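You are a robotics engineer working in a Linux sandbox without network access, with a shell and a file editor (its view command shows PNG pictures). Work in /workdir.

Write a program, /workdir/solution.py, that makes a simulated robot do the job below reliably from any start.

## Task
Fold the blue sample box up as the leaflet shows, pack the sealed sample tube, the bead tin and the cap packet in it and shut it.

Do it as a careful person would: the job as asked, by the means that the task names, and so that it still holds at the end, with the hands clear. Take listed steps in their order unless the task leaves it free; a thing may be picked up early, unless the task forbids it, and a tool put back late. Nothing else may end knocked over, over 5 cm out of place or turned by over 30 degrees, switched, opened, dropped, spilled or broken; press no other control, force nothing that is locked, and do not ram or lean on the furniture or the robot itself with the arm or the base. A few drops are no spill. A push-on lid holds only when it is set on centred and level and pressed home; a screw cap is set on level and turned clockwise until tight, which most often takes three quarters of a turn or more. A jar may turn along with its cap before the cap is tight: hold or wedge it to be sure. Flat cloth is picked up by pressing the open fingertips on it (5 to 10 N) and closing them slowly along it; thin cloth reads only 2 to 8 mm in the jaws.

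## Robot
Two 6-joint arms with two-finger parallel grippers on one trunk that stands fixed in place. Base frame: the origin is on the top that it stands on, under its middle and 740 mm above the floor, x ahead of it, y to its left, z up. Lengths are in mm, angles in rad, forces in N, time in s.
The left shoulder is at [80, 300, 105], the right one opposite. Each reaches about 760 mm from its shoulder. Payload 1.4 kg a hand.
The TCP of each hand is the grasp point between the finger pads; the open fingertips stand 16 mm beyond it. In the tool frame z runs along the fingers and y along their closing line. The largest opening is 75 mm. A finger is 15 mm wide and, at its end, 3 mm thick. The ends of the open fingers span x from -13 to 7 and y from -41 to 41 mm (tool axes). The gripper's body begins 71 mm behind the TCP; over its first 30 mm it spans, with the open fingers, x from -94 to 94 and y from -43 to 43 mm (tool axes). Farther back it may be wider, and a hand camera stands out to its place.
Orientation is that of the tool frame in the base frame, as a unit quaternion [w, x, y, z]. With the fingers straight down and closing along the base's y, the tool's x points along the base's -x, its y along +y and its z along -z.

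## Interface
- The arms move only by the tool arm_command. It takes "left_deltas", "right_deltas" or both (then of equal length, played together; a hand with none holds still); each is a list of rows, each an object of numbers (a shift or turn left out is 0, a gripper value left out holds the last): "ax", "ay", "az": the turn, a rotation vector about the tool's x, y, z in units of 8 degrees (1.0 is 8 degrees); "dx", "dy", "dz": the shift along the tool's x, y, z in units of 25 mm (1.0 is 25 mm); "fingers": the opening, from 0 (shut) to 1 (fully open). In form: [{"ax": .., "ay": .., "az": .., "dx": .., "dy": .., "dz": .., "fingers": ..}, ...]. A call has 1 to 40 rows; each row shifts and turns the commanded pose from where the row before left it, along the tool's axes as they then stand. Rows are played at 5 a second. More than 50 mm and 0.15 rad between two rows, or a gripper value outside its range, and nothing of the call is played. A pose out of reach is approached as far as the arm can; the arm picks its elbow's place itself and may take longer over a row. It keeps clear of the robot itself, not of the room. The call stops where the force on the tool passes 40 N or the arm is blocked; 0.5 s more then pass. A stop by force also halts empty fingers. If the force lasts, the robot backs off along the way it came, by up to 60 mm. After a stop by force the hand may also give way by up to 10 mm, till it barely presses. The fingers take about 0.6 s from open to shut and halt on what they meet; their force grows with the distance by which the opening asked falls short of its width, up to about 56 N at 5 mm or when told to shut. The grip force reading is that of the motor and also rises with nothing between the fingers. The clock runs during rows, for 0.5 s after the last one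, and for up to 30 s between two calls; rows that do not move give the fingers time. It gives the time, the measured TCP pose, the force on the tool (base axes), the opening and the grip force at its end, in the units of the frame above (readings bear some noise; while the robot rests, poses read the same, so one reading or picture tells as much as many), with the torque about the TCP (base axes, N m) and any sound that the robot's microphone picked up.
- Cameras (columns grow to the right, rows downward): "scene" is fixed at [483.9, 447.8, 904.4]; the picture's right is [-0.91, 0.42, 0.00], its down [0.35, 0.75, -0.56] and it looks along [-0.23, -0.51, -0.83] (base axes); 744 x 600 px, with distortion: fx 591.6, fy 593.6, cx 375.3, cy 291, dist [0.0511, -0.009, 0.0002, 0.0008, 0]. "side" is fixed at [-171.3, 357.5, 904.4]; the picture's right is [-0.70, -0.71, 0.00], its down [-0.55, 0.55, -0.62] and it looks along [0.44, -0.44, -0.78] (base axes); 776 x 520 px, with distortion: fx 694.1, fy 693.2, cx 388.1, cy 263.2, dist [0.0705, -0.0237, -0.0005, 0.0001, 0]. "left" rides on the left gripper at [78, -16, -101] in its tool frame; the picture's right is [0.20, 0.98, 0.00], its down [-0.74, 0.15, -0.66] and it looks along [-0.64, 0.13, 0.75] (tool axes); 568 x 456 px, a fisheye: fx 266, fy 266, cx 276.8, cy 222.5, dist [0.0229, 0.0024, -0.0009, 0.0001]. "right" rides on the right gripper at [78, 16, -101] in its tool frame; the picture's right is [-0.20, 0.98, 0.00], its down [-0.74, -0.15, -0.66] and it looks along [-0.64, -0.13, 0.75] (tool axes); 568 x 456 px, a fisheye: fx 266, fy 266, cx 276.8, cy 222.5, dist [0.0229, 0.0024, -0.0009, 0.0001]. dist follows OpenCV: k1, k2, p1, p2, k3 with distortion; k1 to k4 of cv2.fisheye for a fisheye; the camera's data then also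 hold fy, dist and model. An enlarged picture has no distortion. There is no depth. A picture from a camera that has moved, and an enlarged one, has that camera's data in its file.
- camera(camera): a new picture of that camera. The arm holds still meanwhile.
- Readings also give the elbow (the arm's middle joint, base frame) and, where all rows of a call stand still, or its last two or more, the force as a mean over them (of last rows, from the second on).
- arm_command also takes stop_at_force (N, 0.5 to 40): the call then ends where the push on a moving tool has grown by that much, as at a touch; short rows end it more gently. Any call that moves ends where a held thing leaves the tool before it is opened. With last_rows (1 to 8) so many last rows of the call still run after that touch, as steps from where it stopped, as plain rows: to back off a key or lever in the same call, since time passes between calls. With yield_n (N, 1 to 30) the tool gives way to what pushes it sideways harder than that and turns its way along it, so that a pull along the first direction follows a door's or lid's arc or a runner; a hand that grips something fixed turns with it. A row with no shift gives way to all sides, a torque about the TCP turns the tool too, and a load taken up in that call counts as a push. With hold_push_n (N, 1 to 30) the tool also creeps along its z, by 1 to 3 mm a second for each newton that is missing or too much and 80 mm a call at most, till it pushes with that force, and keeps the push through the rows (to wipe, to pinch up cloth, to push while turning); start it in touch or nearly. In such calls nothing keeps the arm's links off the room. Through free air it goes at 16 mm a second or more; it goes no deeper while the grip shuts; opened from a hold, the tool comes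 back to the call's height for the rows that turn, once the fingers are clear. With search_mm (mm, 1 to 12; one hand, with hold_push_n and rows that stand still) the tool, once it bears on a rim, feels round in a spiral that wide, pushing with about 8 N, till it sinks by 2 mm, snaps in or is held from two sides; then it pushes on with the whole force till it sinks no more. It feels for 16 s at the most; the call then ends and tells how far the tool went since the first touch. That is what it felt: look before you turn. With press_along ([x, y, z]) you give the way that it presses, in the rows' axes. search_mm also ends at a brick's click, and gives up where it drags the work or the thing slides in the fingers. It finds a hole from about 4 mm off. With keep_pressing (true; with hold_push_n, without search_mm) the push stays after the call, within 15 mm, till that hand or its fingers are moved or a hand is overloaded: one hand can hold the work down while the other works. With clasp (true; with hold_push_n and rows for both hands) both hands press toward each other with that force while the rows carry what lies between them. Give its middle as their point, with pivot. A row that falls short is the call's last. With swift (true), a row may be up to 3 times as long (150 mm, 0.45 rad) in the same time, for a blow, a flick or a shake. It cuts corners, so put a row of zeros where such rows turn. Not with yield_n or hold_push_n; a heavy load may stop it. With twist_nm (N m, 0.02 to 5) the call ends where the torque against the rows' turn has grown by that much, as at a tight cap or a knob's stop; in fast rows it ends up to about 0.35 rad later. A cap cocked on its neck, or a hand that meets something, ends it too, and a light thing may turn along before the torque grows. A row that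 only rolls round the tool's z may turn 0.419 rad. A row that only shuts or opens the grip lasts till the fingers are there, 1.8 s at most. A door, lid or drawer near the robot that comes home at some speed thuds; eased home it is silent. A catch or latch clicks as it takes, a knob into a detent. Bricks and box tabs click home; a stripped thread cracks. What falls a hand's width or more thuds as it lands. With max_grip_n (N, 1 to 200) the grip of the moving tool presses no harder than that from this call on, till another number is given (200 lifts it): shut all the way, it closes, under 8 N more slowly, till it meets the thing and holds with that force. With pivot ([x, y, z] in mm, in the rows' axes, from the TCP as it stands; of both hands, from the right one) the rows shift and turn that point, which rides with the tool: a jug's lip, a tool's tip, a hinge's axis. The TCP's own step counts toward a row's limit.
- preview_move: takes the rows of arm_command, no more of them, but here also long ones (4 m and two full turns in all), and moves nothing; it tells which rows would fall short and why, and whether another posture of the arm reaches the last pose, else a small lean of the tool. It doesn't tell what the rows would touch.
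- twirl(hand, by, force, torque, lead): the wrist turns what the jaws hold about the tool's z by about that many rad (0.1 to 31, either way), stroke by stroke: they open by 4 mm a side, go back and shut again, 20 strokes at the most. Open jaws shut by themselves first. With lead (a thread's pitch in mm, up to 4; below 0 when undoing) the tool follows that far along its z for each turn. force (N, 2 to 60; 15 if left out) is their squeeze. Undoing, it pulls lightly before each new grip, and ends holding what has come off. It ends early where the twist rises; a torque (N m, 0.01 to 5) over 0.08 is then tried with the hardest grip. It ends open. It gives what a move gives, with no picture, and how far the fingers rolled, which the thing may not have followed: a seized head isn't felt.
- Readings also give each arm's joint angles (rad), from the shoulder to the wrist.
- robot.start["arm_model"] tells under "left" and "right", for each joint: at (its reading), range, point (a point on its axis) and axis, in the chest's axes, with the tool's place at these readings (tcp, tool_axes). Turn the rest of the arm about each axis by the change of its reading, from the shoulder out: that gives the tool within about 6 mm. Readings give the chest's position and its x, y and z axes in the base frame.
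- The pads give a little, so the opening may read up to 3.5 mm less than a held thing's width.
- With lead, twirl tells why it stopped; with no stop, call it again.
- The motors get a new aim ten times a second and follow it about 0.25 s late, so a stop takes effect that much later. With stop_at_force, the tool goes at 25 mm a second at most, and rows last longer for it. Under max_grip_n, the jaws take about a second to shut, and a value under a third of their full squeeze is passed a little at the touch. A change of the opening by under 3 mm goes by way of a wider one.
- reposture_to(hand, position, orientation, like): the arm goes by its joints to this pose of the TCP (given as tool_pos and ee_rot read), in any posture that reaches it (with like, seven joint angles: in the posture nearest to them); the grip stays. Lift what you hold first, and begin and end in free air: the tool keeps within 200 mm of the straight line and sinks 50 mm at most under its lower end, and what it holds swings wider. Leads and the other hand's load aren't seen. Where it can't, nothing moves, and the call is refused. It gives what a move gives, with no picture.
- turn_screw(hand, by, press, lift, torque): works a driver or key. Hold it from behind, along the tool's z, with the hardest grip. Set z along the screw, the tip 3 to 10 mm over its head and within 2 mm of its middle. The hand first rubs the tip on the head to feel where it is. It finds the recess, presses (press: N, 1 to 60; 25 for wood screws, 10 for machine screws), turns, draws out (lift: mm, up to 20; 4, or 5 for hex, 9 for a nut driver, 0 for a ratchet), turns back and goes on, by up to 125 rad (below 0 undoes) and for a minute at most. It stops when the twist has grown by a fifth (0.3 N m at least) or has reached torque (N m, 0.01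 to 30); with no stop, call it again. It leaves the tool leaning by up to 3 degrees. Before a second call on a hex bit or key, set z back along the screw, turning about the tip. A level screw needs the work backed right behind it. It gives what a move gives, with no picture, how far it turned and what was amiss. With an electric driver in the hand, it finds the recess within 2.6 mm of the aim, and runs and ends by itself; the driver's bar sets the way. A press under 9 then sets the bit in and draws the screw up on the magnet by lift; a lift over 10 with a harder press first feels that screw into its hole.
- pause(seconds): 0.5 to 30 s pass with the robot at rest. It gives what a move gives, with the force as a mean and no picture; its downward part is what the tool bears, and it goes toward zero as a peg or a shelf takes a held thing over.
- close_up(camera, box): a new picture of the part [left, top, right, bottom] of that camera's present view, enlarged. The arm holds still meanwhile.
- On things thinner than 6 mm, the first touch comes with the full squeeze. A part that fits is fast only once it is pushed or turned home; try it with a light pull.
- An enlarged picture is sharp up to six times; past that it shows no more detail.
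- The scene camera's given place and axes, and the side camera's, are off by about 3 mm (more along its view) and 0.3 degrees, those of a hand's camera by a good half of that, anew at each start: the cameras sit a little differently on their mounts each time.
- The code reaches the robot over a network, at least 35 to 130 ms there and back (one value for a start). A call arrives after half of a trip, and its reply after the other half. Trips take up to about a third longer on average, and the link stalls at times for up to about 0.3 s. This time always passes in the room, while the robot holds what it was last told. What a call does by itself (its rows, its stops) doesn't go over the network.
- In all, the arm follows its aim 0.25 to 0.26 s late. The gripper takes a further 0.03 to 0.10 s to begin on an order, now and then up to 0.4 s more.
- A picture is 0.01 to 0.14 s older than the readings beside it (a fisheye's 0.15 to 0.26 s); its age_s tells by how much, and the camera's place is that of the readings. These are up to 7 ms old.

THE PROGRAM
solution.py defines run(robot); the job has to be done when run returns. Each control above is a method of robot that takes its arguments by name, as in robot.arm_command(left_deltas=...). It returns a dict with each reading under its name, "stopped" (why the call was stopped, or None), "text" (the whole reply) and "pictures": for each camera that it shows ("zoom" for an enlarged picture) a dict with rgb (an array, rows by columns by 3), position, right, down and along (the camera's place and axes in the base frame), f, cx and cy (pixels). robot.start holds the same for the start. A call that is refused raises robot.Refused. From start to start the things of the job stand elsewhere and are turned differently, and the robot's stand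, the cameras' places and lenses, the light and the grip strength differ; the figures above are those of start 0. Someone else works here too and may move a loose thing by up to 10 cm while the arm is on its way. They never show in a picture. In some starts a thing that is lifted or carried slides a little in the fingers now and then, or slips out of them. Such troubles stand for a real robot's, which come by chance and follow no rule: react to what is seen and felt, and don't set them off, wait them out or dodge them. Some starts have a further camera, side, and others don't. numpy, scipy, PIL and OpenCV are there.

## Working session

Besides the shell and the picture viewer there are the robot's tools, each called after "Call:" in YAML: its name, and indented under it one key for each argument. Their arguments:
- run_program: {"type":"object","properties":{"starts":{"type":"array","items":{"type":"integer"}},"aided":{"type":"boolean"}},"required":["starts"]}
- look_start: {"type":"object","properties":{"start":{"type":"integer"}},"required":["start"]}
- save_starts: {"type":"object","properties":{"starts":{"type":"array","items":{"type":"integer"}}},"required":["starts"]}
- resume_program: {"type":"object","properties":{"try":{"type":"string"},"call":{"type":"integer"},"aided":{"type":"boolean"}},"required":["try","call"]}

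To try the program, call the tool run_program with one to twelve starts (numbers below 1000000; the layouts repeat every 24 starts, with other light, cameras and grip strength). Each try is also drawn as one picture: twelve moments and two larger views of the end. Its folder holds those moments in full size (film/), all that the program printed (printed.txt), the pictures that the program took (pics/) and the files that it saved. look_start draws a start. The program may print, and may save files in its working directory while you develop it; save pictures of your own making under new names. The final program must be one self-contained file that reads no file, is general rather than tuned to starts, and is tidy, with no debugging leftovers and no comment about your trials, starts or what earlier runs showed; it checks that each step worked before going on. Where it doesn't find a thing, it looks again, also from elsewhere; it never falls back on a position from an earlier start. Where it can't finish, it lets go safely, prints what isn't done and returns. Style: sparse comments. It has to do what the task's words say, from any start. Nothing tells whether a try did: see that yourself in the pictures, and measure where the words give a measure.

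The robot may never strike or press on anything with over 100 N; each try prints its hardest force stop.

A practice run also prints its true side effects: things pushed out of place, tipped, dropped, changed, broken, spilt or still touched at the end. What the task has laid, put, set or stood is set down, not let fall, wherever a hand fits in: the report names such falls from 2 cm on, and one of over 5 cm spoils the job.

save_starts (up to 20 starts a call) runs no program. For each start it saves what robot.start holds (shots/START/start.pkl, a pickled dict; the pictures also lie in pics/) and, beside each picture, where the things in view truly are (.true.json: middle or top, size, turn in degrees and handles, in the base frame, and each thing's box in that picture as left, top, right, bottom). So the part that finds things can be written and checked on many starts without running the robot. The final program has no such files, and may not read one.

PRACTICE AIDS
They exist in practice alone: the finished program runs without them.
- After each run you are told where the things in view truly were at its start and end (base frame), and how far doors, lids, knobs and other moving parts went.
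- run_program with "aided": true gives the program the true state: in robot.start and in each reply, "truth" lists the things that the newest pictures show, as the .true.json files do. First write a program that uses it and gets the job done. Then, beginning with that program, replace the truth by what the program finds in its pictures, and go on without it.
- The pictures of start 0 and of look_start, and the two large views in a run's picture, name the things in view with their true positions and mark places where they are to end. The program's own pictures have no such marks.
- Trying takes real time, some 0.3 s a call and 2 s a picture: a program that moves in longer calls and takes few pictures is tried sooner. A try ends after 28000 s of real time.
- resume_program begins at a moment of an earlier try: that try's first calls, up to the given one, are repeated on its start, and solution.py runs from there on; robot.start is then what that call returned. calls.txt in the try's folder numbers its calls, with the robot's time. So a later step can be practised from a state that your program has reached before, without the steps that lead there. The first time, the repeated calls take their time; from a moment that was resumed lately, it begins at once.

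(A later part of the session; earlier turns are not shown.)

```bash
cd /workdir && ls -la && wc -l src/*.py dev.py && cat build.sh o.sh && cat src/a_kin.py
```

```text
total 128
drwxr-xr-x 10 agent agent  4096 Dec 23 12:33 .
drwxr-xr-x 22 root  root   4096 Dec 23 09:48 ..
drwxr-xr-x  2 agent agent  4096 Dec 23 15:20 __pycache__
-rwxr-xr-x  1 agent agent   155 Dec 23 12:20 build.sh
-rw-r--r--  1 agent agent  4988 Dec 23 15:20 dev.py
drwxr-xr-x  2 agent agent  4096 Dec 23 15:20 exp
-rw-r--r--  1 agent agent  2130 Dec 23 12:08 kin.py
-rw-r--r--  1 agent agent   856 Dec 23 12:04 lib0.py
-rwxr-xr-x  1 agent agent   327 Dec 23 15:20 o.sh
drwxr-xr-x  2 agent agent  4096 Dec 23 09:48 pics
drwxr-xr-x 31 agent agent  4096 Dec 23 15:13 runs
drwxr-xr-x 26 agent agent  4096 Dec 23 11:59 shots
-rw-r--r--  1 agent agent 60877 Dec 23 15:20 solution.py
drwxr-xr-x  2 agent agent  4096 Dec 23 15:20 src
drwxr-xr-x  3 agent agent  4096 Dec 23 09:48 start0
drwxr-xr-x  2 agent agent  4096 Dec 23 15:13 tmp
-rw-r--r--  1 agent agent  1801 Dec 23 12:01 tools.py
  186 src/a_kin.py
  148 src/b_box.py
  244 src/c_belief.py
  123 src/d_rig.py
   55 src/e_site.py
  120 src/f_strokes.py
  291 src/g_fold.py
   92 dev.py
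 1259 total
#!/bin/bash
# usage: build.sh exp/file.py   (development build)
cd /workdir; cat src/[a-y]_*.py dev.py $1 > solution.py; python3 -m py_compile solution.py
#!/bin/bash
# prints the newest try's log: o.sh [lines] [width] [run]
cd /workdir; d=${3:-$(ls -d runs/* | tail -1)}; echo $d; grep -v "calibrate:\|^   seen.*\]  [0-9.]*s$\|F\[ *-\?[012] -\?[012] -\?[012]\] o[0-9.]* g0 *$" $d/out.txt | tail -${1:-60} | cut -c1-${2:-200}; grep -A12 Traceback $d/printed.txt | tail -5; date +%T
"""Folds the blue sample box, packs the tube, the tin and the packet, and shuts it."""
from typing import NamedTuple

import cv2
import numpy as np
from scipy.ndimage import map_coordinates
from scipy.spatial import ConvexHull
from scipy.spatial.transform import Rotation

X, Y, Z = np.eye(3)
DOWN = np.diag([-1.0, 1.0, -1.0])


class Trouble(Exception):
    """A step that could not be done."""


def vec(*v):
    return np.array(v, float)


def unit(v):
    return v / np.linalg.norm(v, axis=-1, keepdims=True)


def exp(w):
    return cv2.Rodrigues(np.asarray(w, float))[0]


def log(R):
    return Rotation.from_matrix(R).as_rotvec()


def turn(axis, degrees):
    return exp(axis * np.radians(degrees))


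def from_quat(q):
    return Rotation.from_quat([q[1], q[2], q[3], q[0]]).as_matrix()


def wrap(degrees):
    return (degrees + 180) % 360 - 180


def sind(a):
    return np.sin(np.radians(a))


def cosd(a):
    return np.cos(np.radians(a))


# ---------------------------------------------------------------- the arms

SIGN = {"left": 1, "right": -1}
FOOT = {hand: vec(60, 300 * s, 105) for hand, s in SIGN.items()}
HAND_CORNERS = [vec(0, 0, 0), vec(94, 0, -117), vec(-94, 40, -90), vec(-94, -40, -90), vec(-44, 0, -220)]
UPPER, FORE, BEND, WRIST = 264.0, 252.23, 0.2402, 74.0
WRIST_TO_TIP = vec(44.0, 0, 182.3)
TIP = 16.0
JOINT_LOW = vec(-2.583, -1.536, 0.035, -1.536, -1.536, -2.059)
JOINT_HIGH = vec(2.583, 2.059, 3.054, 1.536, 1.536, 2.059)
SAG = vec(0, 0.08, 0.05, 0.65, 0.5, 0)
GIVE = (1 / vec(220, 240, 240, 19, 16, 9) + np.radians(SAG)) / 1000
FULL = 75.0


class Pose(NamedTuple):
    """Place and axes of the fingertips, their opening, and the force and moment that they exert."""
    p: np.ndarray
    R: np.ndarray
    opening: float
    load: np.ndarray = np.zeros(6)

    def shifted(self, by):
        return self._replace(p=self.p + by)

    def opened(self, opening):
        return self._replace(opening=opening)

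    def placed(self, R, t):
        return Pose(R @ self.p + t, R @ self.R, self.opening, np.r_[R @ self.load[:3], R @ self.load[3:]])

    def pushing(self, force, at=None):
        return self._replace(load=np.r_[force, np.cross((self.p if at is None else at) - self.p, force)])


def chain(hand, q):
    """Joint points, joint axes, and the place and axes of the fingertips."""
    yaw = exp(Z * q[0])
    pitch = q[1:4].sum()
    points = [FOOT[hand], FOOT[hand] + 20 * yaw[:, 0]]
    for length, a in ((UPPER, q[1]), (FORE, q[1] + q[2] - BEND), (WRIST, pitch)):
        points.append(points[-1] + length * (yaw @ vec(np.sin(a), 0, np.cos(a))))
    wrist = yaw @ exp(Y * pitch)
    R = wrist @ exp(X * q[4]) @ exp(Z * q[5])
    axes = [Z, yaw[:, 1], yaw[:, 1], yaw[:, 1], wrist[:, 0], R[:, 2]]
    return np.array(points + points[-1:]), np.array(axes), points[-1] + R @ WRIST_TO_TIP, R


def joints_for(hand, p, R):
    """Joint angles for fingertip poses, and how far they are inside their limits."""
    w = p - R @ WRIST_TO_TIP - FOOT[hand]
    yaw = np.arctan2(w[..., 1], w[..., 0])
    c, s = np.cos(yaw)[..., None], np.sin(yaw)[..., None]
    ahead, across = c * R[..., 0, :] + s * R[..., 1, :], c * R[..., 1, :] - s * R[..., 0, :]
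    pitch = np.arctan2(ahead[..., 2], R[..., 2, 2]) % (2 * np.pi)
    x, z = np.hypot(w[..., 0], w[..., 1]) - 20 - WRIST * np.sin(pitch), w[..., 2] - WRIST * np.cos(pitch)
    stretch = (x * x + z * z - UPPER ** 2 - FORE ** 2) / (2 * UPPER * FORE)
    elbow = np.arccos(np.clip(stretch, -1, 1))
    lift = np.arctan2(x, z) - np.arctan2(FORE * np.sin(elbow), UPPER + FORE * np.cos(elbow))
    q = np.stack([yaw, lift, elbow + BEND, pitch - lift - elbow - BEND,
                  -np.arcsin(np.clip(across[..., 2], -1, 1)), np.arctan2(across[..., 0], across[..., 1])], -1)
    return q, np.minimum(np.minimum(q - JOINT_LOW, JOINT_HIGH - q).min(-1), 2 * (1 - stretch))


def ease(hand, p, R):
    """How comfortably fingertip poses are reached: inside the joints' limits, clear of the arm's foot and the mast."""
    q, margin = joints_for(hand, p, R)
    margin = np.minimum(margin, 1.35 + SIGN[hand] * q[..., 0])
    for corner in HAND_CORNERS:
        at = p + R @ corner
        for post, radius in ((FOOT[hand], 70), (np.zeros(3), 70)):
            margin = np.minimum(margin, (np.hypot(at[..., 0] - post[0], at[..., 1] - post[1]) - radius) / 200)
    return margin


def leaning(hand, pose):
    """The pose to command so that the soft joints exert the pose's load."""
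    if not pose.load.any():
        return pose
    q = joints_for(hand, pose.p, pose.R)[0]
    points, axes, tip, _ = chain(hand, q)
    torque = (axes * (np.cross(tip - points, pose.load[:3]) + pose.load[3:])).sum(1)
    return Pose(*chain(hand, q + torque * GIVE)[2:], pose.opening)


def weight_torques(hand, q):
    points, axes, _, R = chain(hand, q)
    masses = ((1.47, points[1:3].mean(0), 2), (0.98, points[2:4].mean(0), 3),
              (0.87, points[4], 5), (0.6, points[4] + R @ vec(10, 0, 70), 6))
    torque = np.zeros(6)
    for kg, at, count in masses:
        d, a = at - points[:count], axes[:count]
        torque[:count] += 0.00981 * kg * (d[:, 0] * a[:, 1] - d[:, 1] * a[:, 0])
    return torque


class Solid:
    """A convex body, given by its corners."""

    def __init__(self, corners):
        hull = ConvexHull(corners)
        self.corners = np.asarray(corners, float)[hull.vertices]
        self.planes = np.unique(hull.equations.round(5), axis=0)

    def hides(self, eye, points, margin=0.0):
        a = self.planes[:, :3] @ eye + self.planes[:, 3] - margin
        b = points @ self.planes[:, :3].T + self.planes[:, 3] - margin
        t = a / np.where(np.abs(a - b) < 1e-9, 1e-9, a - b)
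        enter = np.where((a > 0) & (b <= 0), t, 0).max(1)
        leave = np.where((a <= 0) & (b > 0), t, 1).min(1)
        return (enter < leave) & ~((a > 0) & (b > 0)).any(1)

    def distance(self, points):
        return (points @ self.planes[:, :3].T + self.planes[:, 3]).max(1)


def block(x, y, z):
    return Solid([(a, b, c) for a in x for b in y for c in z])


def finger_slab(side, *levels):
    return Solid([(x, side * y, z) for z, back, thick in levels for x in (back, 6) for y in (0, thick)])


FINGER = {s: [finger_slab(s, (0, -5, 2), (-26, -30, 7.5)), finger_slab(s, (-26, -30, 7.5), (-50, -55, 19)),
              finger_slab(s, (-50, -55, 19), (-66, -94, 27), (-80, -94, 27))] for s in (1, -1)}
PALM = [block((-94, 6), (-47, 47), (-103, -80)), block((-94, -14), (-30, 30), (-210, -103))]
LENS = {h: block((62, 94), (-16 * s - 16, -16 * s + 16), (-133, -101)) for h, s in SIGN.items()}


def gripper_parts(hand, p, R, opening):
    parts = [(solid, p + R[:, 1] * s * opening / 2, R) for s in (1, -1) for solid in FINGER[s]]
    return parts + [(solid, p, R) for solid in PALM + [LENS[hand]]]
```

```bash
cd /workdir && cat src/b_box.py src/c_belief.py
```

```text
# ---------------------------------------------------------------- the box
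# Box frame: origin under the middle of the floor panel, y toward the lid. Panels are drawn flat.

CARD = 3.1


def mirrored(half):
    return half + [(-x, y) for x, y in half[::-1]]


def panel_table():
    table = {
        "floor": (None, None, None, mirrored([(81.5, 69), (81.5, -69)])),
        "front": ("floor", (0, -69), -X, mirrored([(81.5, -69), (82.3, -75), (82.3, -112.2)])),
        "rim": ("front", (0, -112.2), -X, mirrored([(78, -112.2), (78, -118.9)])),
        "inner": ("rim", (0, -118.9), -X, mirrored([(78, -118.9), (75, -159), (62, -159), (60, -162),
                                                     (29.5, -162), (27.5, -159)])),
        "back": ("floor", (0, 69), X, mirrored([(81, 112), (81, 69)])),
        "lid": ("back", (0, 112), X, mirrored([(77, 240), (77, 112)])),
        "flap": ("lid", (0, 240), X, mirrored([(60, 272.5), (71, 240)])),
    }
    for s, tag in ((1, "+"), (-1, "-")):
        for name, parent, pivot, axis, outline in (
                ("side", "floor", (81.5, 0), -Y * s, [(81.5, 65.7), (123.8, 65.7), (123.8, -65.7), (81.5, -65.7)]),
                ("fore", "side" + tag, (0, -65.7), -X,
                 [(84, -65.7), (122, -65.7), (122, -101), (112, -121), (84, -121)]),
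                ("hind", "side" + tag, (0, 65.7), X, [(84, 115.2), (112, 115.2), (122, 96), (122, 65.7), (84, 65.7)]),
                ("wing", "lid", (77, 0), -Y * s, [(77, 231.5), (111.3, 218), (111.3, 155), (103, 139.5),
                                                  (95, 127.5), (88, 120.5), (83, 118), (77, 117)])):
            table[name + tag] = (parent, (s * pivot[0], pivot[1]), axis, [(s * x, y) for x, y in outline[::s]])
    return table


PANELS = panel_table()
NAMES = list(PANELS)
HINGES = NAMES[1:]
SLABS = {n: Solid([(x, y, z) for x, y in PANELS[n][3] for z in (0, CARD)]) for n in NAMES}
SLOTS = [[(x - 18, -64.7), (x + 18, -64.7), (x + 18, -60), (x - 18, -60)] for x in (-44.5, 44.5)]


def carried_by(name):
    return [] if name == "floor" else carried_by(PANELS[name][0]) + [name]


CARRIES = np.array([[h in carried_by(n) for h in HINGES] for n in NAMES])


def cut_edges(step=3.5):
    """Points along the card's cut edges: panel number, flat place and outward direction."""
    found = []
    outlines = [(n, PANELS[n][3], 1) for n in NAMES] + [("floor", slot[::-1], -1) for slot in SLOTS]
    for name, outline, way in outlines:
        for a, b in zip(outline, outline[1:] + outline[:1]):
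            a, b = vec(*a, CARD / 2), vec(*b, CARD / 2)
            length = np.linalg.norm(b - a)
            if length < 7:
                continue
            out = way * np.cross(Z, (b - a) / length)
            for t in np.linspace(2.5, length - 2.5, max(2, int(length / step))):
                p = a + (b - a) * t / length
                if all(SLABS[n].distance((p + 0.8 * out)[None])[0] > 0 for n in NAMES if n != name):
                    found.append((NAMES.index(name), p, out))
    return tuple(np.array(column) for column in zip(*found))


EDGE_PANEL, EDGE_POINT, EDGE_OUT = cut_edges()


def panel_frames(place, angles):
    """For each panel the rotation and shift that take its flat drawing to the room."""
    frames = {"floor": (turn(Z, place[2]), vec(place[0], place[1], 0))}
    for name, angle in zip(HINGES, angles):
        parent, pivot, axis, _ = PANELS[name]
        R, t = frames[parent]
        pivot, F = vec(*pivot, CARD / 2), turn(axis, angle)
        frames[name] = R @ F, t + R @ (pivot - F @ pivot)
    return frames


# ---------------------------------------------------------------- cameras

def project(pic, eye, axes, points):
    x, y, z = np.moveaxis((points - eye) @ axes, -1, 0)
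    if pic.get("model") == "fisheye":
        r = np.hypot(x, y) + 1e-9
        t = np.arctan2(r, z)
        d = t * (1 + sum(k * t ** (2 * i + 2) for i, k in enumerate(pic["dist"]))) / r
        u, v = d * x, d * y
    else:
        z = np.maximum(z, 1.0)
        u, v = x / z, y / z
        if pic.get("model") == "radial":
            k1, k2, p1, p2, k3 = pic["dist"]
            r2 = np.minimum(u * u + v * v, 1.5)
            g = 1 + k1 * r2 + k2 * r2 ** 2 + k3 * r2 ** 3
            u, v = u * g + 2 * p1 * u * v + p2 * (r2 + 2 * u * u), v * g + p1 * (r2 + 2 * v * v) + 2 * p2 * u * v
    return np.stack([pic["f"] * u + pic["cx"], pic.get("fy", pic["f"]) * v + pic["cy"]], -1)


def given_pose(pic):
    U, _, V = np.linalg.svd(np.stack([pic["right"], pic["down"], pic["along"]], 1))
    return np.asarray(pic["position"], float), U @ V


def blueness(rgb):
    im = rgb.astype(np.float32)
    return im[..., 2] - im[..., 0]


def sample(image, uv, outside=np.nan):
    return map_coordinates(image, [uv[..., 1], uv[..., 0]], order=1, cval=outside)


def table_grid(x, y, z, step):
    gx, gy = np.meshgrid(np.arange(*x, step), np.arange(*y, step))
    return np.stack([gx, gy, np.full(gx.shape, float(z))], -1)


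def seen_from_above(pic, eye, axes, grid):
    uv = project(pic, eye, axes, grid).astype(np.float32)
    return cv2.remap(pic["rgb"], uv[..., 0], uv[..., 1], cv2.INTER_LINEAR)


def card_and_wood(rgb):
    r, g, b = np.moveaxis(rgb.astype(np.float32), -1, 0)
    tint = (b - r) / (b + r + 20)
    return (tint > 0.14) & (b > 1.08 * g), (tint < -0.08) & (r > g)


def find_blank(views):
    """Best place of the flat blank in pictures given as (picture, eye, axes); and its match from 0 to 1."""
    step, half = 4.0, 72
    grid = table_grid((-330, 700), (-680, 680), CARD, step)
    votes = np.zeros((2,) + grid.shape[:2], bool)
    for view in views:
        votes |= np.array(card_and_wood(seen_from_above(*view, grid)))
    field = (votes[0] * 1.0 - (votes[1] & ~votes[0]) * 1.5).astype(np.float32)
    best = (-np.inf,)
    for yaw in range(-180, 180, 3):
        shape = np.zeros((2 * half + 1, 2 * half + 1), np.uint8)
        for name in NAMES:
            outline = np.array(PANELS[name][3]) @ turn(Z, yaw)[:2, :2].T / step + half
            cv2.fillPoly(shape, [np.round(outline * 16).astype(np.int32)], 1, shift=4)
        _, score, _, at = cv2.minMaxLoc(cv2.matchTemplate(field, shape.astype(np.float32), cv2.TM_CCORR))
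        best = max(best, (score / shape.sum(), *grid[at[1] + half, at[0] + half, :2], yaw))
    return vec(*best[1:]), best[0]


# ---------------------------------------------------------------- what the robot believes

MOUNT_AT = {"left": vec(77.69, -16.12, -100.89 - TIP), "right": vec(77.61, 16.09, -100.18 - TIP)}
MOUNT_AXES = {h: given_pose({"position": 0, "right": vec(0.2027 * s, 0.9793, 0), "down": vec(-0.7384, 0.1527 * s, -0.6568),
                             "along": vec(-0.6432, 0.1332 * s, 0.754)})[1] for h, s in SIGN.items()}
PLAY = 0.13


class Belief:
    """One Kalman filter over the errors of arms and cameras, the box's place and its fold angles.

    Angles are in degrees. The measurements are the card's cut edges in any picture.
    """

    def __init__(self):
        self.at, spread = {}, []
        blocks = [("place", [30, 30, 6]), ("folds", [0.05] * len(HINGES))]
        for h in SIGN:
            blocks += [((h, "zero"), [1.5, 1.2, 1.2, 3, 3, 4]), ((h, "play"), [PLAY] * 6), ((h, "foot"), [7, 7, 5]),
                       ((h, "mount"), [2, 2, 2, 0.25, 0.25, 0.25]), ((h, "sag"), [1e-3, 0.06, 0.1, 0.3, 0.3, 1e-3])]
        blocks += [(c, [5, 5, 5, 0.4, 0.4, 0.4]) for c in ("scene", "side")]
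        for key, values in blocks:
            self.at[key] = slice(len(spread), len(spread) + len(values))
            spread += values
        self.x, self.P = np.zeros(len(spread)), np.diag(np.square(spread))
        self.grippers = {}

    def __getitem__(self, key):
        if key in HINGES:
            return self.x[self.at["folds"].start + HINGES.index(key)]
        return self.x[self.at[key]]

    def indices(self, key):
        if key in HINGES:
            return np.array([self.at["folds"].start + HINGES.index(key)])
        return np.arange(len(self.x))[self.at[key]]

    def assume(self, key, value, spread):
        i = self.indices(key)
        self.x[i], self.P[i], self.P[:, i] = value, 0, 0
        self.P[i, i] = np.square(spread)

    def loosen(self, key, spread):
        i = self.indices(key)
        self.P[i, i] += np.square(spread)

    def spread(self, key):
        i = self.indices(key)
        return np.sqrt(self.P[i, i])

    def joint_error(self, hand, q):
        sag = (SAG + self[hand, "sag"]) * weight_torques(hand, q)
        return np.radians(self[hand, "zero"] + self[hand, "play"] + sag)

    def true_chain(self, hand, p, R):
        q = joints_for(hand, p, R)[0]
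        points, axes, p, R = chain(hand, q + self.joint_error(hand, q))
        return points + self[hand, "foot"], axes, p + self[hand, "foot"], R

    def reading_for(self, hand, p, R):
        q = joints_for(hand, p - self[hand, "foot"], R)[0]
        q = q - self.joint_error(hand, q - self.joint_error(hand, q))
        return chain(hand, q)[2:]

    def frames(self):
        return panel_frames(self["place"], self["folds"])

    def camera(self, pic):
        """The camera's true place and axes, and how each error moves it: (state index, point, turn, shift)."""
        name, none = pic["camera"], np.zeros(3)
        eye, axes = given_pose(pic)
        if name not in SIGN:
            e, i = self[name], self.indices(name)
            eye = eye + e[:3]
            motions = [(i[k], eye, none, d) for k, d in enumerate(np.eye(3))]
            motions += [(i[3 + k], eye, np.radians(d), none) for k, d in enumerate(np.eye(3))]
            return eye, exp(np.radians(e[3:])) @ axes, motions
        R = axes @ MOUNT_AXES[name].T
        p, R, motions = self.arm(name, eye - R @ MOUNT_AT[name], R)
        e, i = self[name, "mount"], self.indices((name, "mount"))
        eye = p + R @ (MOUNT_AT[name] + e[:3])
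        motions += [(i[k], eye, none, R[:, k]) for k in range(3)]
        motions += [(i[3 + k], eye, np.radians(R[:, k]), none) for k in range(3)]
        return eye, R @ exp(np.radians(e[3:])) @ MOUNT_AXES[name], motions

    def arm(self, hand, p, R):
        """The true pose for a reading, and how each error moves it."""
        torque = weight_torques(hand, joints_for(hand, p, R)[0])
        points, axes, p, R = self.true_chain(hand, p, R)
        motions = [(j, p, np.zeros(3), d) for j, d in zip(self.indices((hand, "foot")), np.eye(3))]
        for key, gain in (("zero", np.ones(6)), ("play", np.ones(6)), ("sag", torque)):
            motions += [(j, points[k], np.radians(axes[k]) * gain[k], np.zeros(3))
                        for k, j in enumerate(self.indices((hand, key)))]
        return p, R, motions

    def view(self, pic):
        return (pic, *self.camera(pic)[:2])

    def robot_hides(self, pic, eye, points):
        hidden = np.zeros(len(points), bool)
        rays = points - eye
        for hand, (p, R, opening, _) in pic["grippers"].items():
            joints, _, p, R = self.true_chain(hand, p, R)
            own = hand == pic["camera"]
            for solid, at, axes in gripper_parts(hand, p, R, opening)[:-1 if own else None]:
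                hidden |= solid.hides((eye - at) @ axes, (points - at) @ axes, 2.5 if own else 4)
            beads = np.linspace([joints[0] - 80 * Z, *joints[1:4]], joints[1:5], 7).reshape(-1, 3) - eye
            t = np.clip(rays @ beads.T / (rays * rays).sum(1)[:, None], 0, 1)
            hidden |= (np.linalg.norm(t[..., None] * rays[:, None] - beads, axis=2) < 42).any(1)
        return hidden

    def edges(self, frames, eye, chosen):
        """Where the chosen edge points lie on the face that the camera sees, with outward and lengthwise directions."""
        R = np.array([frames[n][0] for n in NAMES])[EDGE_PANEL[chosen]]
        t = np.array([frames[n][1] for n in NAMES])[EDGE_PANEL[chosen]]
        middle = np.einsum("nij,nj->ni", R, EDGE_POINT[chosen]) + t
        out = np.einsum("nij,nj->ni", R, EDGE_OUT[chosen])
        facing = (unit(eye - middle) * R[:, :, 2]).sum(1)
        points = middle + R[:, :, 2] * (np.sign(facing) * CARD / 2)[:, None]
        return points, out, np.cross(R[:, :, 2], out), np.abs(facing)

    def visible_edges(self, pic, frames, eye, axes, chosen):
        points, out, along, facing = self.edges(frames, eye, chosen)
        uv = project(pic, eye, axes, points)
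        height, width = pic["rgb"].shape[:2]
        good = (facing > 0.17) & (uv > 4).all(1) & (uv < [width - 5, height - 5]).all(1)
        if pic.get("model") == "fisheye":
            good &= np.linalg.norm(uv - [pic["cx"], pic["cy"]], axis=1) < 1.09 * pic["f"]
        probes = points - 1.2 * out
        probes += unit(eye - probes) * 1.0
        for name in NAMES:
            R, t = frames[name]
            good[good] = ~SLABS[name].hides((eye - t) @ R, (probes[good] - t) @ R)
        chosen, points, out, along, uv = chosen[good], points[good], out[good], along[good], uv[good]
        tangent = unit(project(pic, eye, axes, points + along) - uv)
        normal = np.stack([-tangent[:, 1], tangent[:, 0]], 1)
        normal *= np.sign(((project(pic, eye, axes, points + out) - uv) * normal).sum(1))[:, None]
        return chosen, points, uv, normal

    def jacobian(self, pic, frames, eye, axes, motions, points, uv, normal, panels):
        g = np.stack([((project(pic, eye, axes, points + 0.1 * d) - uv) * normal).sum(1) * 10 for d in np.eye(3)], 1)
        moment = np.cross(points, g)
        J = np.zeros((len(points), len(self.x)))
        for i, at, w, v in motions:
            J[:, i] = -(moment @ w + g @ (v - np.cross(w, at)))
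        i = self.indices("place")
        J[:, i[:2]] = g[:, :2]
        J[:, i[2]] = np.radians(moment[:, 2] - g @ np.cross(Z, frames["floor"][1]))
        for k, (name, i) in enumerate(zip(HINGES, self.indices("folds"))):
            R, t = frames[name]
            w, at = np.radians(R @ PANELS[name][2]), R @ vec(*PANELS[name][1], CARD / 2) + t
            J[:, i] = (moment @ w - g @ np.cross(w, at)) * CARRIES[panels, k]
        return J

    @staticmethod
    def prepare(pic):
        if "blue" not in pic:
            blue = cv2.GaussianBlur(blueness(pic["rgb"]), (0, 0), 0.8)
            card = card_and_wood(pic["rgb"])[0]
            pic["blue"] = blue / max(25.0, float(np.median(blue[card])) if card.sum() > 200 else 70.0)
        return pic["blue"]

    def strongest_edges(self, pic, uv, normal, reach):
        offsets = np.arange(-reach - 1.5, reach + 1.6, 0.5)
        profile = sample(self.prepare(pic), uv[:, None] + normal[:, None] * offsets[None, :, None])
        drop = np.nan_to_num((profile[:, :-4] - profile[:, 4:]) * (profile[:, :-4] > 0.25))
        offsets, rows = offsets[2:-2], np.arange(len(uv))
        k = (np.minimum(drop, 0.5 + 0.1 * drop) * (1 - 0.3 * np.abs(offsets) / reach)).argmax(1)
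        for _ in range(3):
            k = k.clip(1, len(offsets) - 2)
            k = k + np.stack([drop[rows, k - 1], drop[rows, k], drop[rows, k + 1]]).argmax(0) - 1
        k = k.clip(1, len(offsets) - 2)
        a, b, c = drop[rows, k - 1], drop[rows, k], drop[rows, k + 1]
        return offsets[k] + 0.5 * np.clip(0.5 * (a - c) / np.minimum(a - 2 * b + c, -1e-6), -1, 1), b > 0.22

    def fit(self, pics, mean):
        """Moves the state onto the edges. Returns the information gained, and per picture the points seen and matched."""
        prior = np.linalg.inv(self.P + 1e-9 * np.eye(len(self.x)))
        cap, everything = np.inf, np.arange(len(EDGE_PANEL))
        free = [everything[~self.robot_hides(pic, eye, self.edges(self.frames(), eye, everything)[0])]
                for pic, eye, _ in map(self.view, pics)]
        for stage in range(12):
            frames, found, widest = self.frames(), [], 0
            for pic, candidates in zip(pics, free):
                eye, axes, motions = self.camera(pic)
                chosen, points, uv, normal = self.visible_edges(pic, frames, eye, axes, candidates)
                if len(chosen) < 8:
                    found.append((chosen, np.zeros((0, len(self.x))), np.zeros(0), np.zeros(0, bool), 1))
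                    continue
                J = self.jacobian(pic, frames, eye, axes, motions, points, uv, normal, EDGE_PANEL[chosen])
                doubt = np.percentile(np.sqrt(((J @ self.P) * J).sum(1)), 90)
                reach = np.clip(min(2 * doubt, 40) * 0.62 ** stage, 2.5, cap)
                widest = max(widest, reach)
                found.append((chosen, J, *self.strongest_edges(pic, uv, normal, reach), max(0.5, reach / 6)))
            step, start = np.zeros(len(self.x)), self.x - mean
            for inner in range(5):
                gain, pull = np.zeros_like(prior), np.zeros(len(self.x))
                for _, J, miss, good, scale in found:
                    scale = scale * (3 if inner == 0 else 1)
                    w = good / (1 + ((miss - J @ step) / scale) ** 2) / (2.5 * scale) ** 2
                    gain += J.T @ (J * w[:, None])
                    pull += J.T @ (miss * w)
                step = np.linalg.solve(prior + gain, pull - prior @ start)
            self.x = self.x + step
            if widest <= 2.5 and max(np.abs(J @ step).max(initial=0) for _, J, *_ in found) < 0.6:
                break
        tally = [(chosen[:len(miss)], good & (np.abs(miss - J @ step) < 1.2)) for chosen, J, miss, good, _ in found]
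        return np.linalg.inv(prior + gain), tally

    def update(self, pics, tries=1):
        """Learns from the pictures. Returns for each panel how many edge points were in view and how many matched."""
        mean, best = self.x.copy(), None
        root = np.linalg.cholesky(self.P + 1e-9 * np.eye(len(mean)))
        random = np.random.default_rng(0)
        for attempt in range(tries):
            self.x = mean + (root @ random.normal(size=len(mean)) if attempt else 0)
            P, tally = self.fit(pics, mean)
            chosen, matched = (np.concatenate(column) for column in zip(*tally))
            counts = np.array([np.bincount(EDGE_PANEL[c], minlength=len(NAMES)) for c in (chosen, chosen[matched])])
            if best is None or counts[1].sum() > best[0][1].sum():
                best = counts, self.x, P
            if counts[1].sum() > 0.7 * counts[0].sum() > 40:
                break
        counts, x, P = best
        trusted = counts[1].sum() > max(25, 0.35 * counts[0].sum())
        self.x, self.P = (x, (P + P.T) / 2) if trusted else (mean, self.P)
        return {n: counts[:, k] * [1, trusted] for k, n in enumerate(NAMES)}

    def scan(self, pics, name, angles):
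        """The angle, out of those given, at which the panel's edges fit the pictures best."""
        carried = np.flatnonzero(CARRIES[EDGE_PANEL, HINGES.index(name)])
        folds, scores = self["folds"].copy(), np.zeros(len(angles))
        for pic, eye, axes in map(self.view, pics):
            for k, angle in enumerate(angles):
                folds[HINGES.index(name)] = angle
                frames = panel_frames(self["place"], folds)
                free = carried[~self.robot_hides(pic, eye, self.edges(frames, eye, carried)[0])]
                chosen, _, uv, normal = self.visible_edges(pic, frames, eye, axes, free)
                if len(chosen):
                    miss, good = self.strongest_edges(pic, uv, normal, 3.5)
                    scores[k] += (good * (1 - (miss / 4.5) ** 2) - 0.3).sum()
        return angles[scores.argmax()], scores.max()
```

```bash
cd /workdir && cat src/d_rig.py src/e_site.py
```

```text
# ---------------------------------------------------------------- moving and looking

def tool(pointing, camera_side):
    z = unit(vec(*pointing))
    y = unit(np.cross(z, camera_side))
    return np.stack([np.cross(y, z), y, z], 1)


def between(a, b, t):
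    return Pose(a.p + (b.p - a.p) * t, a.R @ exp(log(a.R.T @ b.R) * t), a.opening + (b.opening - a.opening) * t,
                a.load + (b.load - a.load) * t)


class Rig:
    """Moves the fingertips through true poses and keeps the belief up to date."""

    def __init__(self, robot):
        self.robot, self.belief, self.reply = robot, Belief(), robot.start
        self.cameras = {n: robot.start["pictures"][n] for n in ("scene", "side") if n in robot.start["pictures"]}
        self.told = {h: self.read(h) for h in SIGN}
        self.moved = set()

    def read(self, hand):
        R = from_quat(self.reply[hand + "_ee_rot"])
        return Pose(vec(*self.reply[hand + "_tool_pos"]) + TIP * R[:, 2], R, self.reply[hand + "_opening"])

    def truly(self, hand, pose):
        return Pose(*self.belief.true_chain(hand, pose.p, pose.R)[2:], pose.opening, pose.load)

    def actual(self, hand):
        return self.truly(hand, self.read(hand))

    def aim(self, hand):
        return self.truly(hand, self.told[hand])

    def force(self, hand):
        return vec(*self.reply[hand + "_force"])

    def path(self, hand, goals, speed=220.0, start=None):
        """One pose for each row, from the present aim through the goals."""
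        poses, last = [], start or self.aim(hand)
        for goal in goals:
            swing = np.linalg.norm(log(last.R.T @ goal.R))
            count = max(1, int(np.ceil(max(np.linalg.norm(goal.p - last.p) * 5 / speed,
                                           swing / min(0.125, speed / 500),
                                           np.abs(goal.load - last.load)[:3].max() / 8) - 1e-6)))
            poses += [between(last, goal, (k + 1) / count) for k in range(count)]
            last = goal
        return poses

    def row(self, hand, pose):
        told = Pose(*self.belief.reading_for(hand, pose.p, pose.R), pose.opening, pose.load)
        old, new = leaning(hand, self.told[hand]), leaning(hand, told)
        self.told[hand] = told
        shift = old.R.T @ (new.p - TIP * new.R[:, 2] - old.p + TIP * old.R[:, 2]) / 25
        values = [*shift, *np.degrees(log(old.R.T @ new.R)) / 8, np.clip(pose.opening / FULL, 0, 1)]
        return dict(zip(("dx", "dy", "dz", "ax", "ay", "az", "fingers"), map(float, values)))

    def play(self, paths, **options):
        """Plays lists of poses, one for each hand. True if all of it was played."""
        count = max(map(len, paths.values()))
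        for first in range(0, count, 40):
            rows = {hand + "_deltas": [self.row(hand, poses[min(k, len(poses) - 1)])
                                       for k in range(first, min(count, first + 40))] for hand, poses in paths.items()}
            self.reply = self.robot.arm_command(**rows, **options)
            self.moved |= set(paths)
            if self.reply["stopped"] or "out of reach" in self.reply["text"]:
                for hand in paths:
                    self.told[hand] = self.read(hand)
                return False
        return True

    def go(self, hand, *goals, speed=220.0, **options):
        return self.play({hand: self.path(hand, goals, speed)}, **options)

    def crossing(self, hand, goal, height):
        """Poses that go up to the height, over and down to the goal, the wrist turning as its joints allow."""
        ends = [pose.shifted(max(0, height - pose.p[2]) * Z)._replace(load=np.zeros(6)) for pose in (self.aim(hand), goal)]
        first, last = (np.clip(joints_for(hand, e.p, e.R)[0], JOINT_LOW + 0.06, JOINT_HIGH - 0.06) for e in ends)
        poses = []
        for t in np.linspace(0, 1, 2 + int(np.abs(last - first).max() / 0.11)):
            p, R = chain(hand, first + (last - first) * t)[2:]
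            line = between(*ends, t)
            poses.append(Pose(vec(p[0], p[1], max(p[2], line.p[2])), R, line.opening))
        return poses + [goal]

    def travel(self, goals, height=80.0):
        return self.play({hand: self.path(hand, self.crossing(hand, goal, height)) for hand, goal in goals.items()})

    def on_box(self, *poses):
        return [pose.placed(*self.belief.frames()["floor"]) for pose in poses]

    def wait(self, seconds):
        self.reply = self.robot.pause(seconds=float(np.clip(seconds, 0.5, 30)))

    def picture(self, camera, box=None):
        if box is None:
            pic = self.robot.camera(camera=camera)["pictures"][camera]
        else:
            pic = self.robot.close_up(camera=camera, box=[int(v) for v in box])["pictures"]["zoom"]
        for hand in self.moved:
            self.belief.assume((hand, "play"), 0, PLAY)
        self.moved = set()
        return dict(pic, camera=camera, grippers={h: self.read(h) for h in SIGN})

    def close_up(self, camera, points):
        whole = dict(self.cameras[camera], camera=camera)
        uv = project(*self.belief.view(whole), np.asarray(points))
        height, width = whole["rgb"].shape[:2]
        low, high = np.maximum(uv.min(0) - 8, 0), np.minimum(uv.max(0) + 8, [width, height])
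        return self.picture(camera, [*low, *high] if (high - low).min() > 20 else None)

    def box_corners(self, names=NAMES):
        frames = self.belief.frames()
        return np.vstack([SLABS[n].corners @ frames[n][0].T + frames[n][1] for n in names])

    def pictures(self, *cameras):
        corners = self.box_corners()
        corners = np.vstack([corners - 10, corners + 10, corners + 45 * Z])
        return [self.picture(c) if c in SIGN else self.close_up(c, corners)
                for c in cameras if c in SIGN or c in self.cameras]


# ---------------------------------------------------------------- where to put the box

def greenness(rgb):
    r, g, b = np.moveaxis(rgb.astype(np.float32), -1, 0)
    return (g > 1.12 * r + 3) & (g > 1.04 * b + 2)


def reach(places, plan):
    """For each place of the box, how easily the hands reach the plan's poses, which are given in the box's frame."""
    R = Rotation.from_rotvec(np.radians(places[:, 2:]) * Z).as_matrix()
    worst = np.full(len(places), np.inf)
    for hand, poses in plan.items():
        p = np.einsum("nij,kj->nki", R, np.array([pose.p for pose in poses])) + (places * (1, 1, 0))[:, None]
        worst = np.minimum(worst, ease(hand, p, R[:, None] @ np.array([pose.R for pose in poses])).min(1))
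    return worst


class Site:
    """The room on the table: the green board and cloth are in the way, and so is what lies far ahead."""
    CORNER, STEP = vec(-300, -700), 4.0

    def __init__(self, views, farthest):
        grid = table_grid((self.CORNER[0], 700), (self.CORNER[1], 700), 10, self.STEP)
        green = np.zeros(grid.shape[:2], np.uint8)
        for pic, eye, axes in views:
            steep = np.linalg.norm(grid[..., :2] - eye[:2], axis=-1) < 1.8 * eye[2]
            green |= cv2.morphologyEx((greenness(seen_from_above(pic, eye, axes, grid)) & steep).astype(np.uint8),
                                      cv2.MORPH_OPEN, np.ones((3, 3), np.uint8))
        self.clearance = cv2.distanceTransform(1 - green, cv2.DIST_L2, 5) * self.STEP
        self.farthest = max(400.0, farthest)

    def crowding(self, places, folds):
        """For each place, by how many millimetres the box comes too near to something."""
        frames = panel_frames((0, 0, 0), folds)
        outline = np.array([frames[NAMES[n]][0] @ p + frames[NAMES[n]][1] for n, p in zip(EDGE_PANEL[::5], EDGE_POINT[::5])])
        c, s = cosd(places[:, 2:]), sind(places[:, 2:])
        x = places[:, :1] + c * outline[:, 0] - s * outline[:, 1]
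        y = places[:, 1:2] + s * outline[:, 0] + c * outline[:, 1]
        room = map_coordinates(self.clearance, [(y - self.CORNER[1]) / self.STEP, (x - self.CORNER[0]) / self.STEP],
                               order=1, mode="nearest")
        posts = np.min([np.hypot(x - post[0], y - post[1]) for post in (*FOOT.values(), (0, 0))], axis=0)
        return (np.maximum(20 - room, 0).max(1) + np.where(outline[:, 2] > 6, np.maximum(70 - posts, 0), 0).max(1)
                + 0.15 * np.maximum(x - self.farthest, 0).max(1) + 0.15 * np.maximum(np.abs(y) - 440, 0).max(1))

    def routes(self, start, goal, folds):
        """Ways from one place to another, each with how crowded it is."""
        swing = wrap(goal[2] - start[2])
        share = np.linspace(0, 1, 13)[:, None]
        for turned in [swing] + [swing - 360 * np.sign(swing)] * int(abs(swing) > 140):
            line = start + share * vec(*(goal - start)[:2], turned)
            for bulge in [vec(x, y, 0) for x in (0, -35, 35) for y in (0, -35, 35)]:
                route = line + np.sin(np.pi * share) * bulge
                yield route, self.crowding(route, folds).mean() + np.abs(bulge).sum() / 100
```

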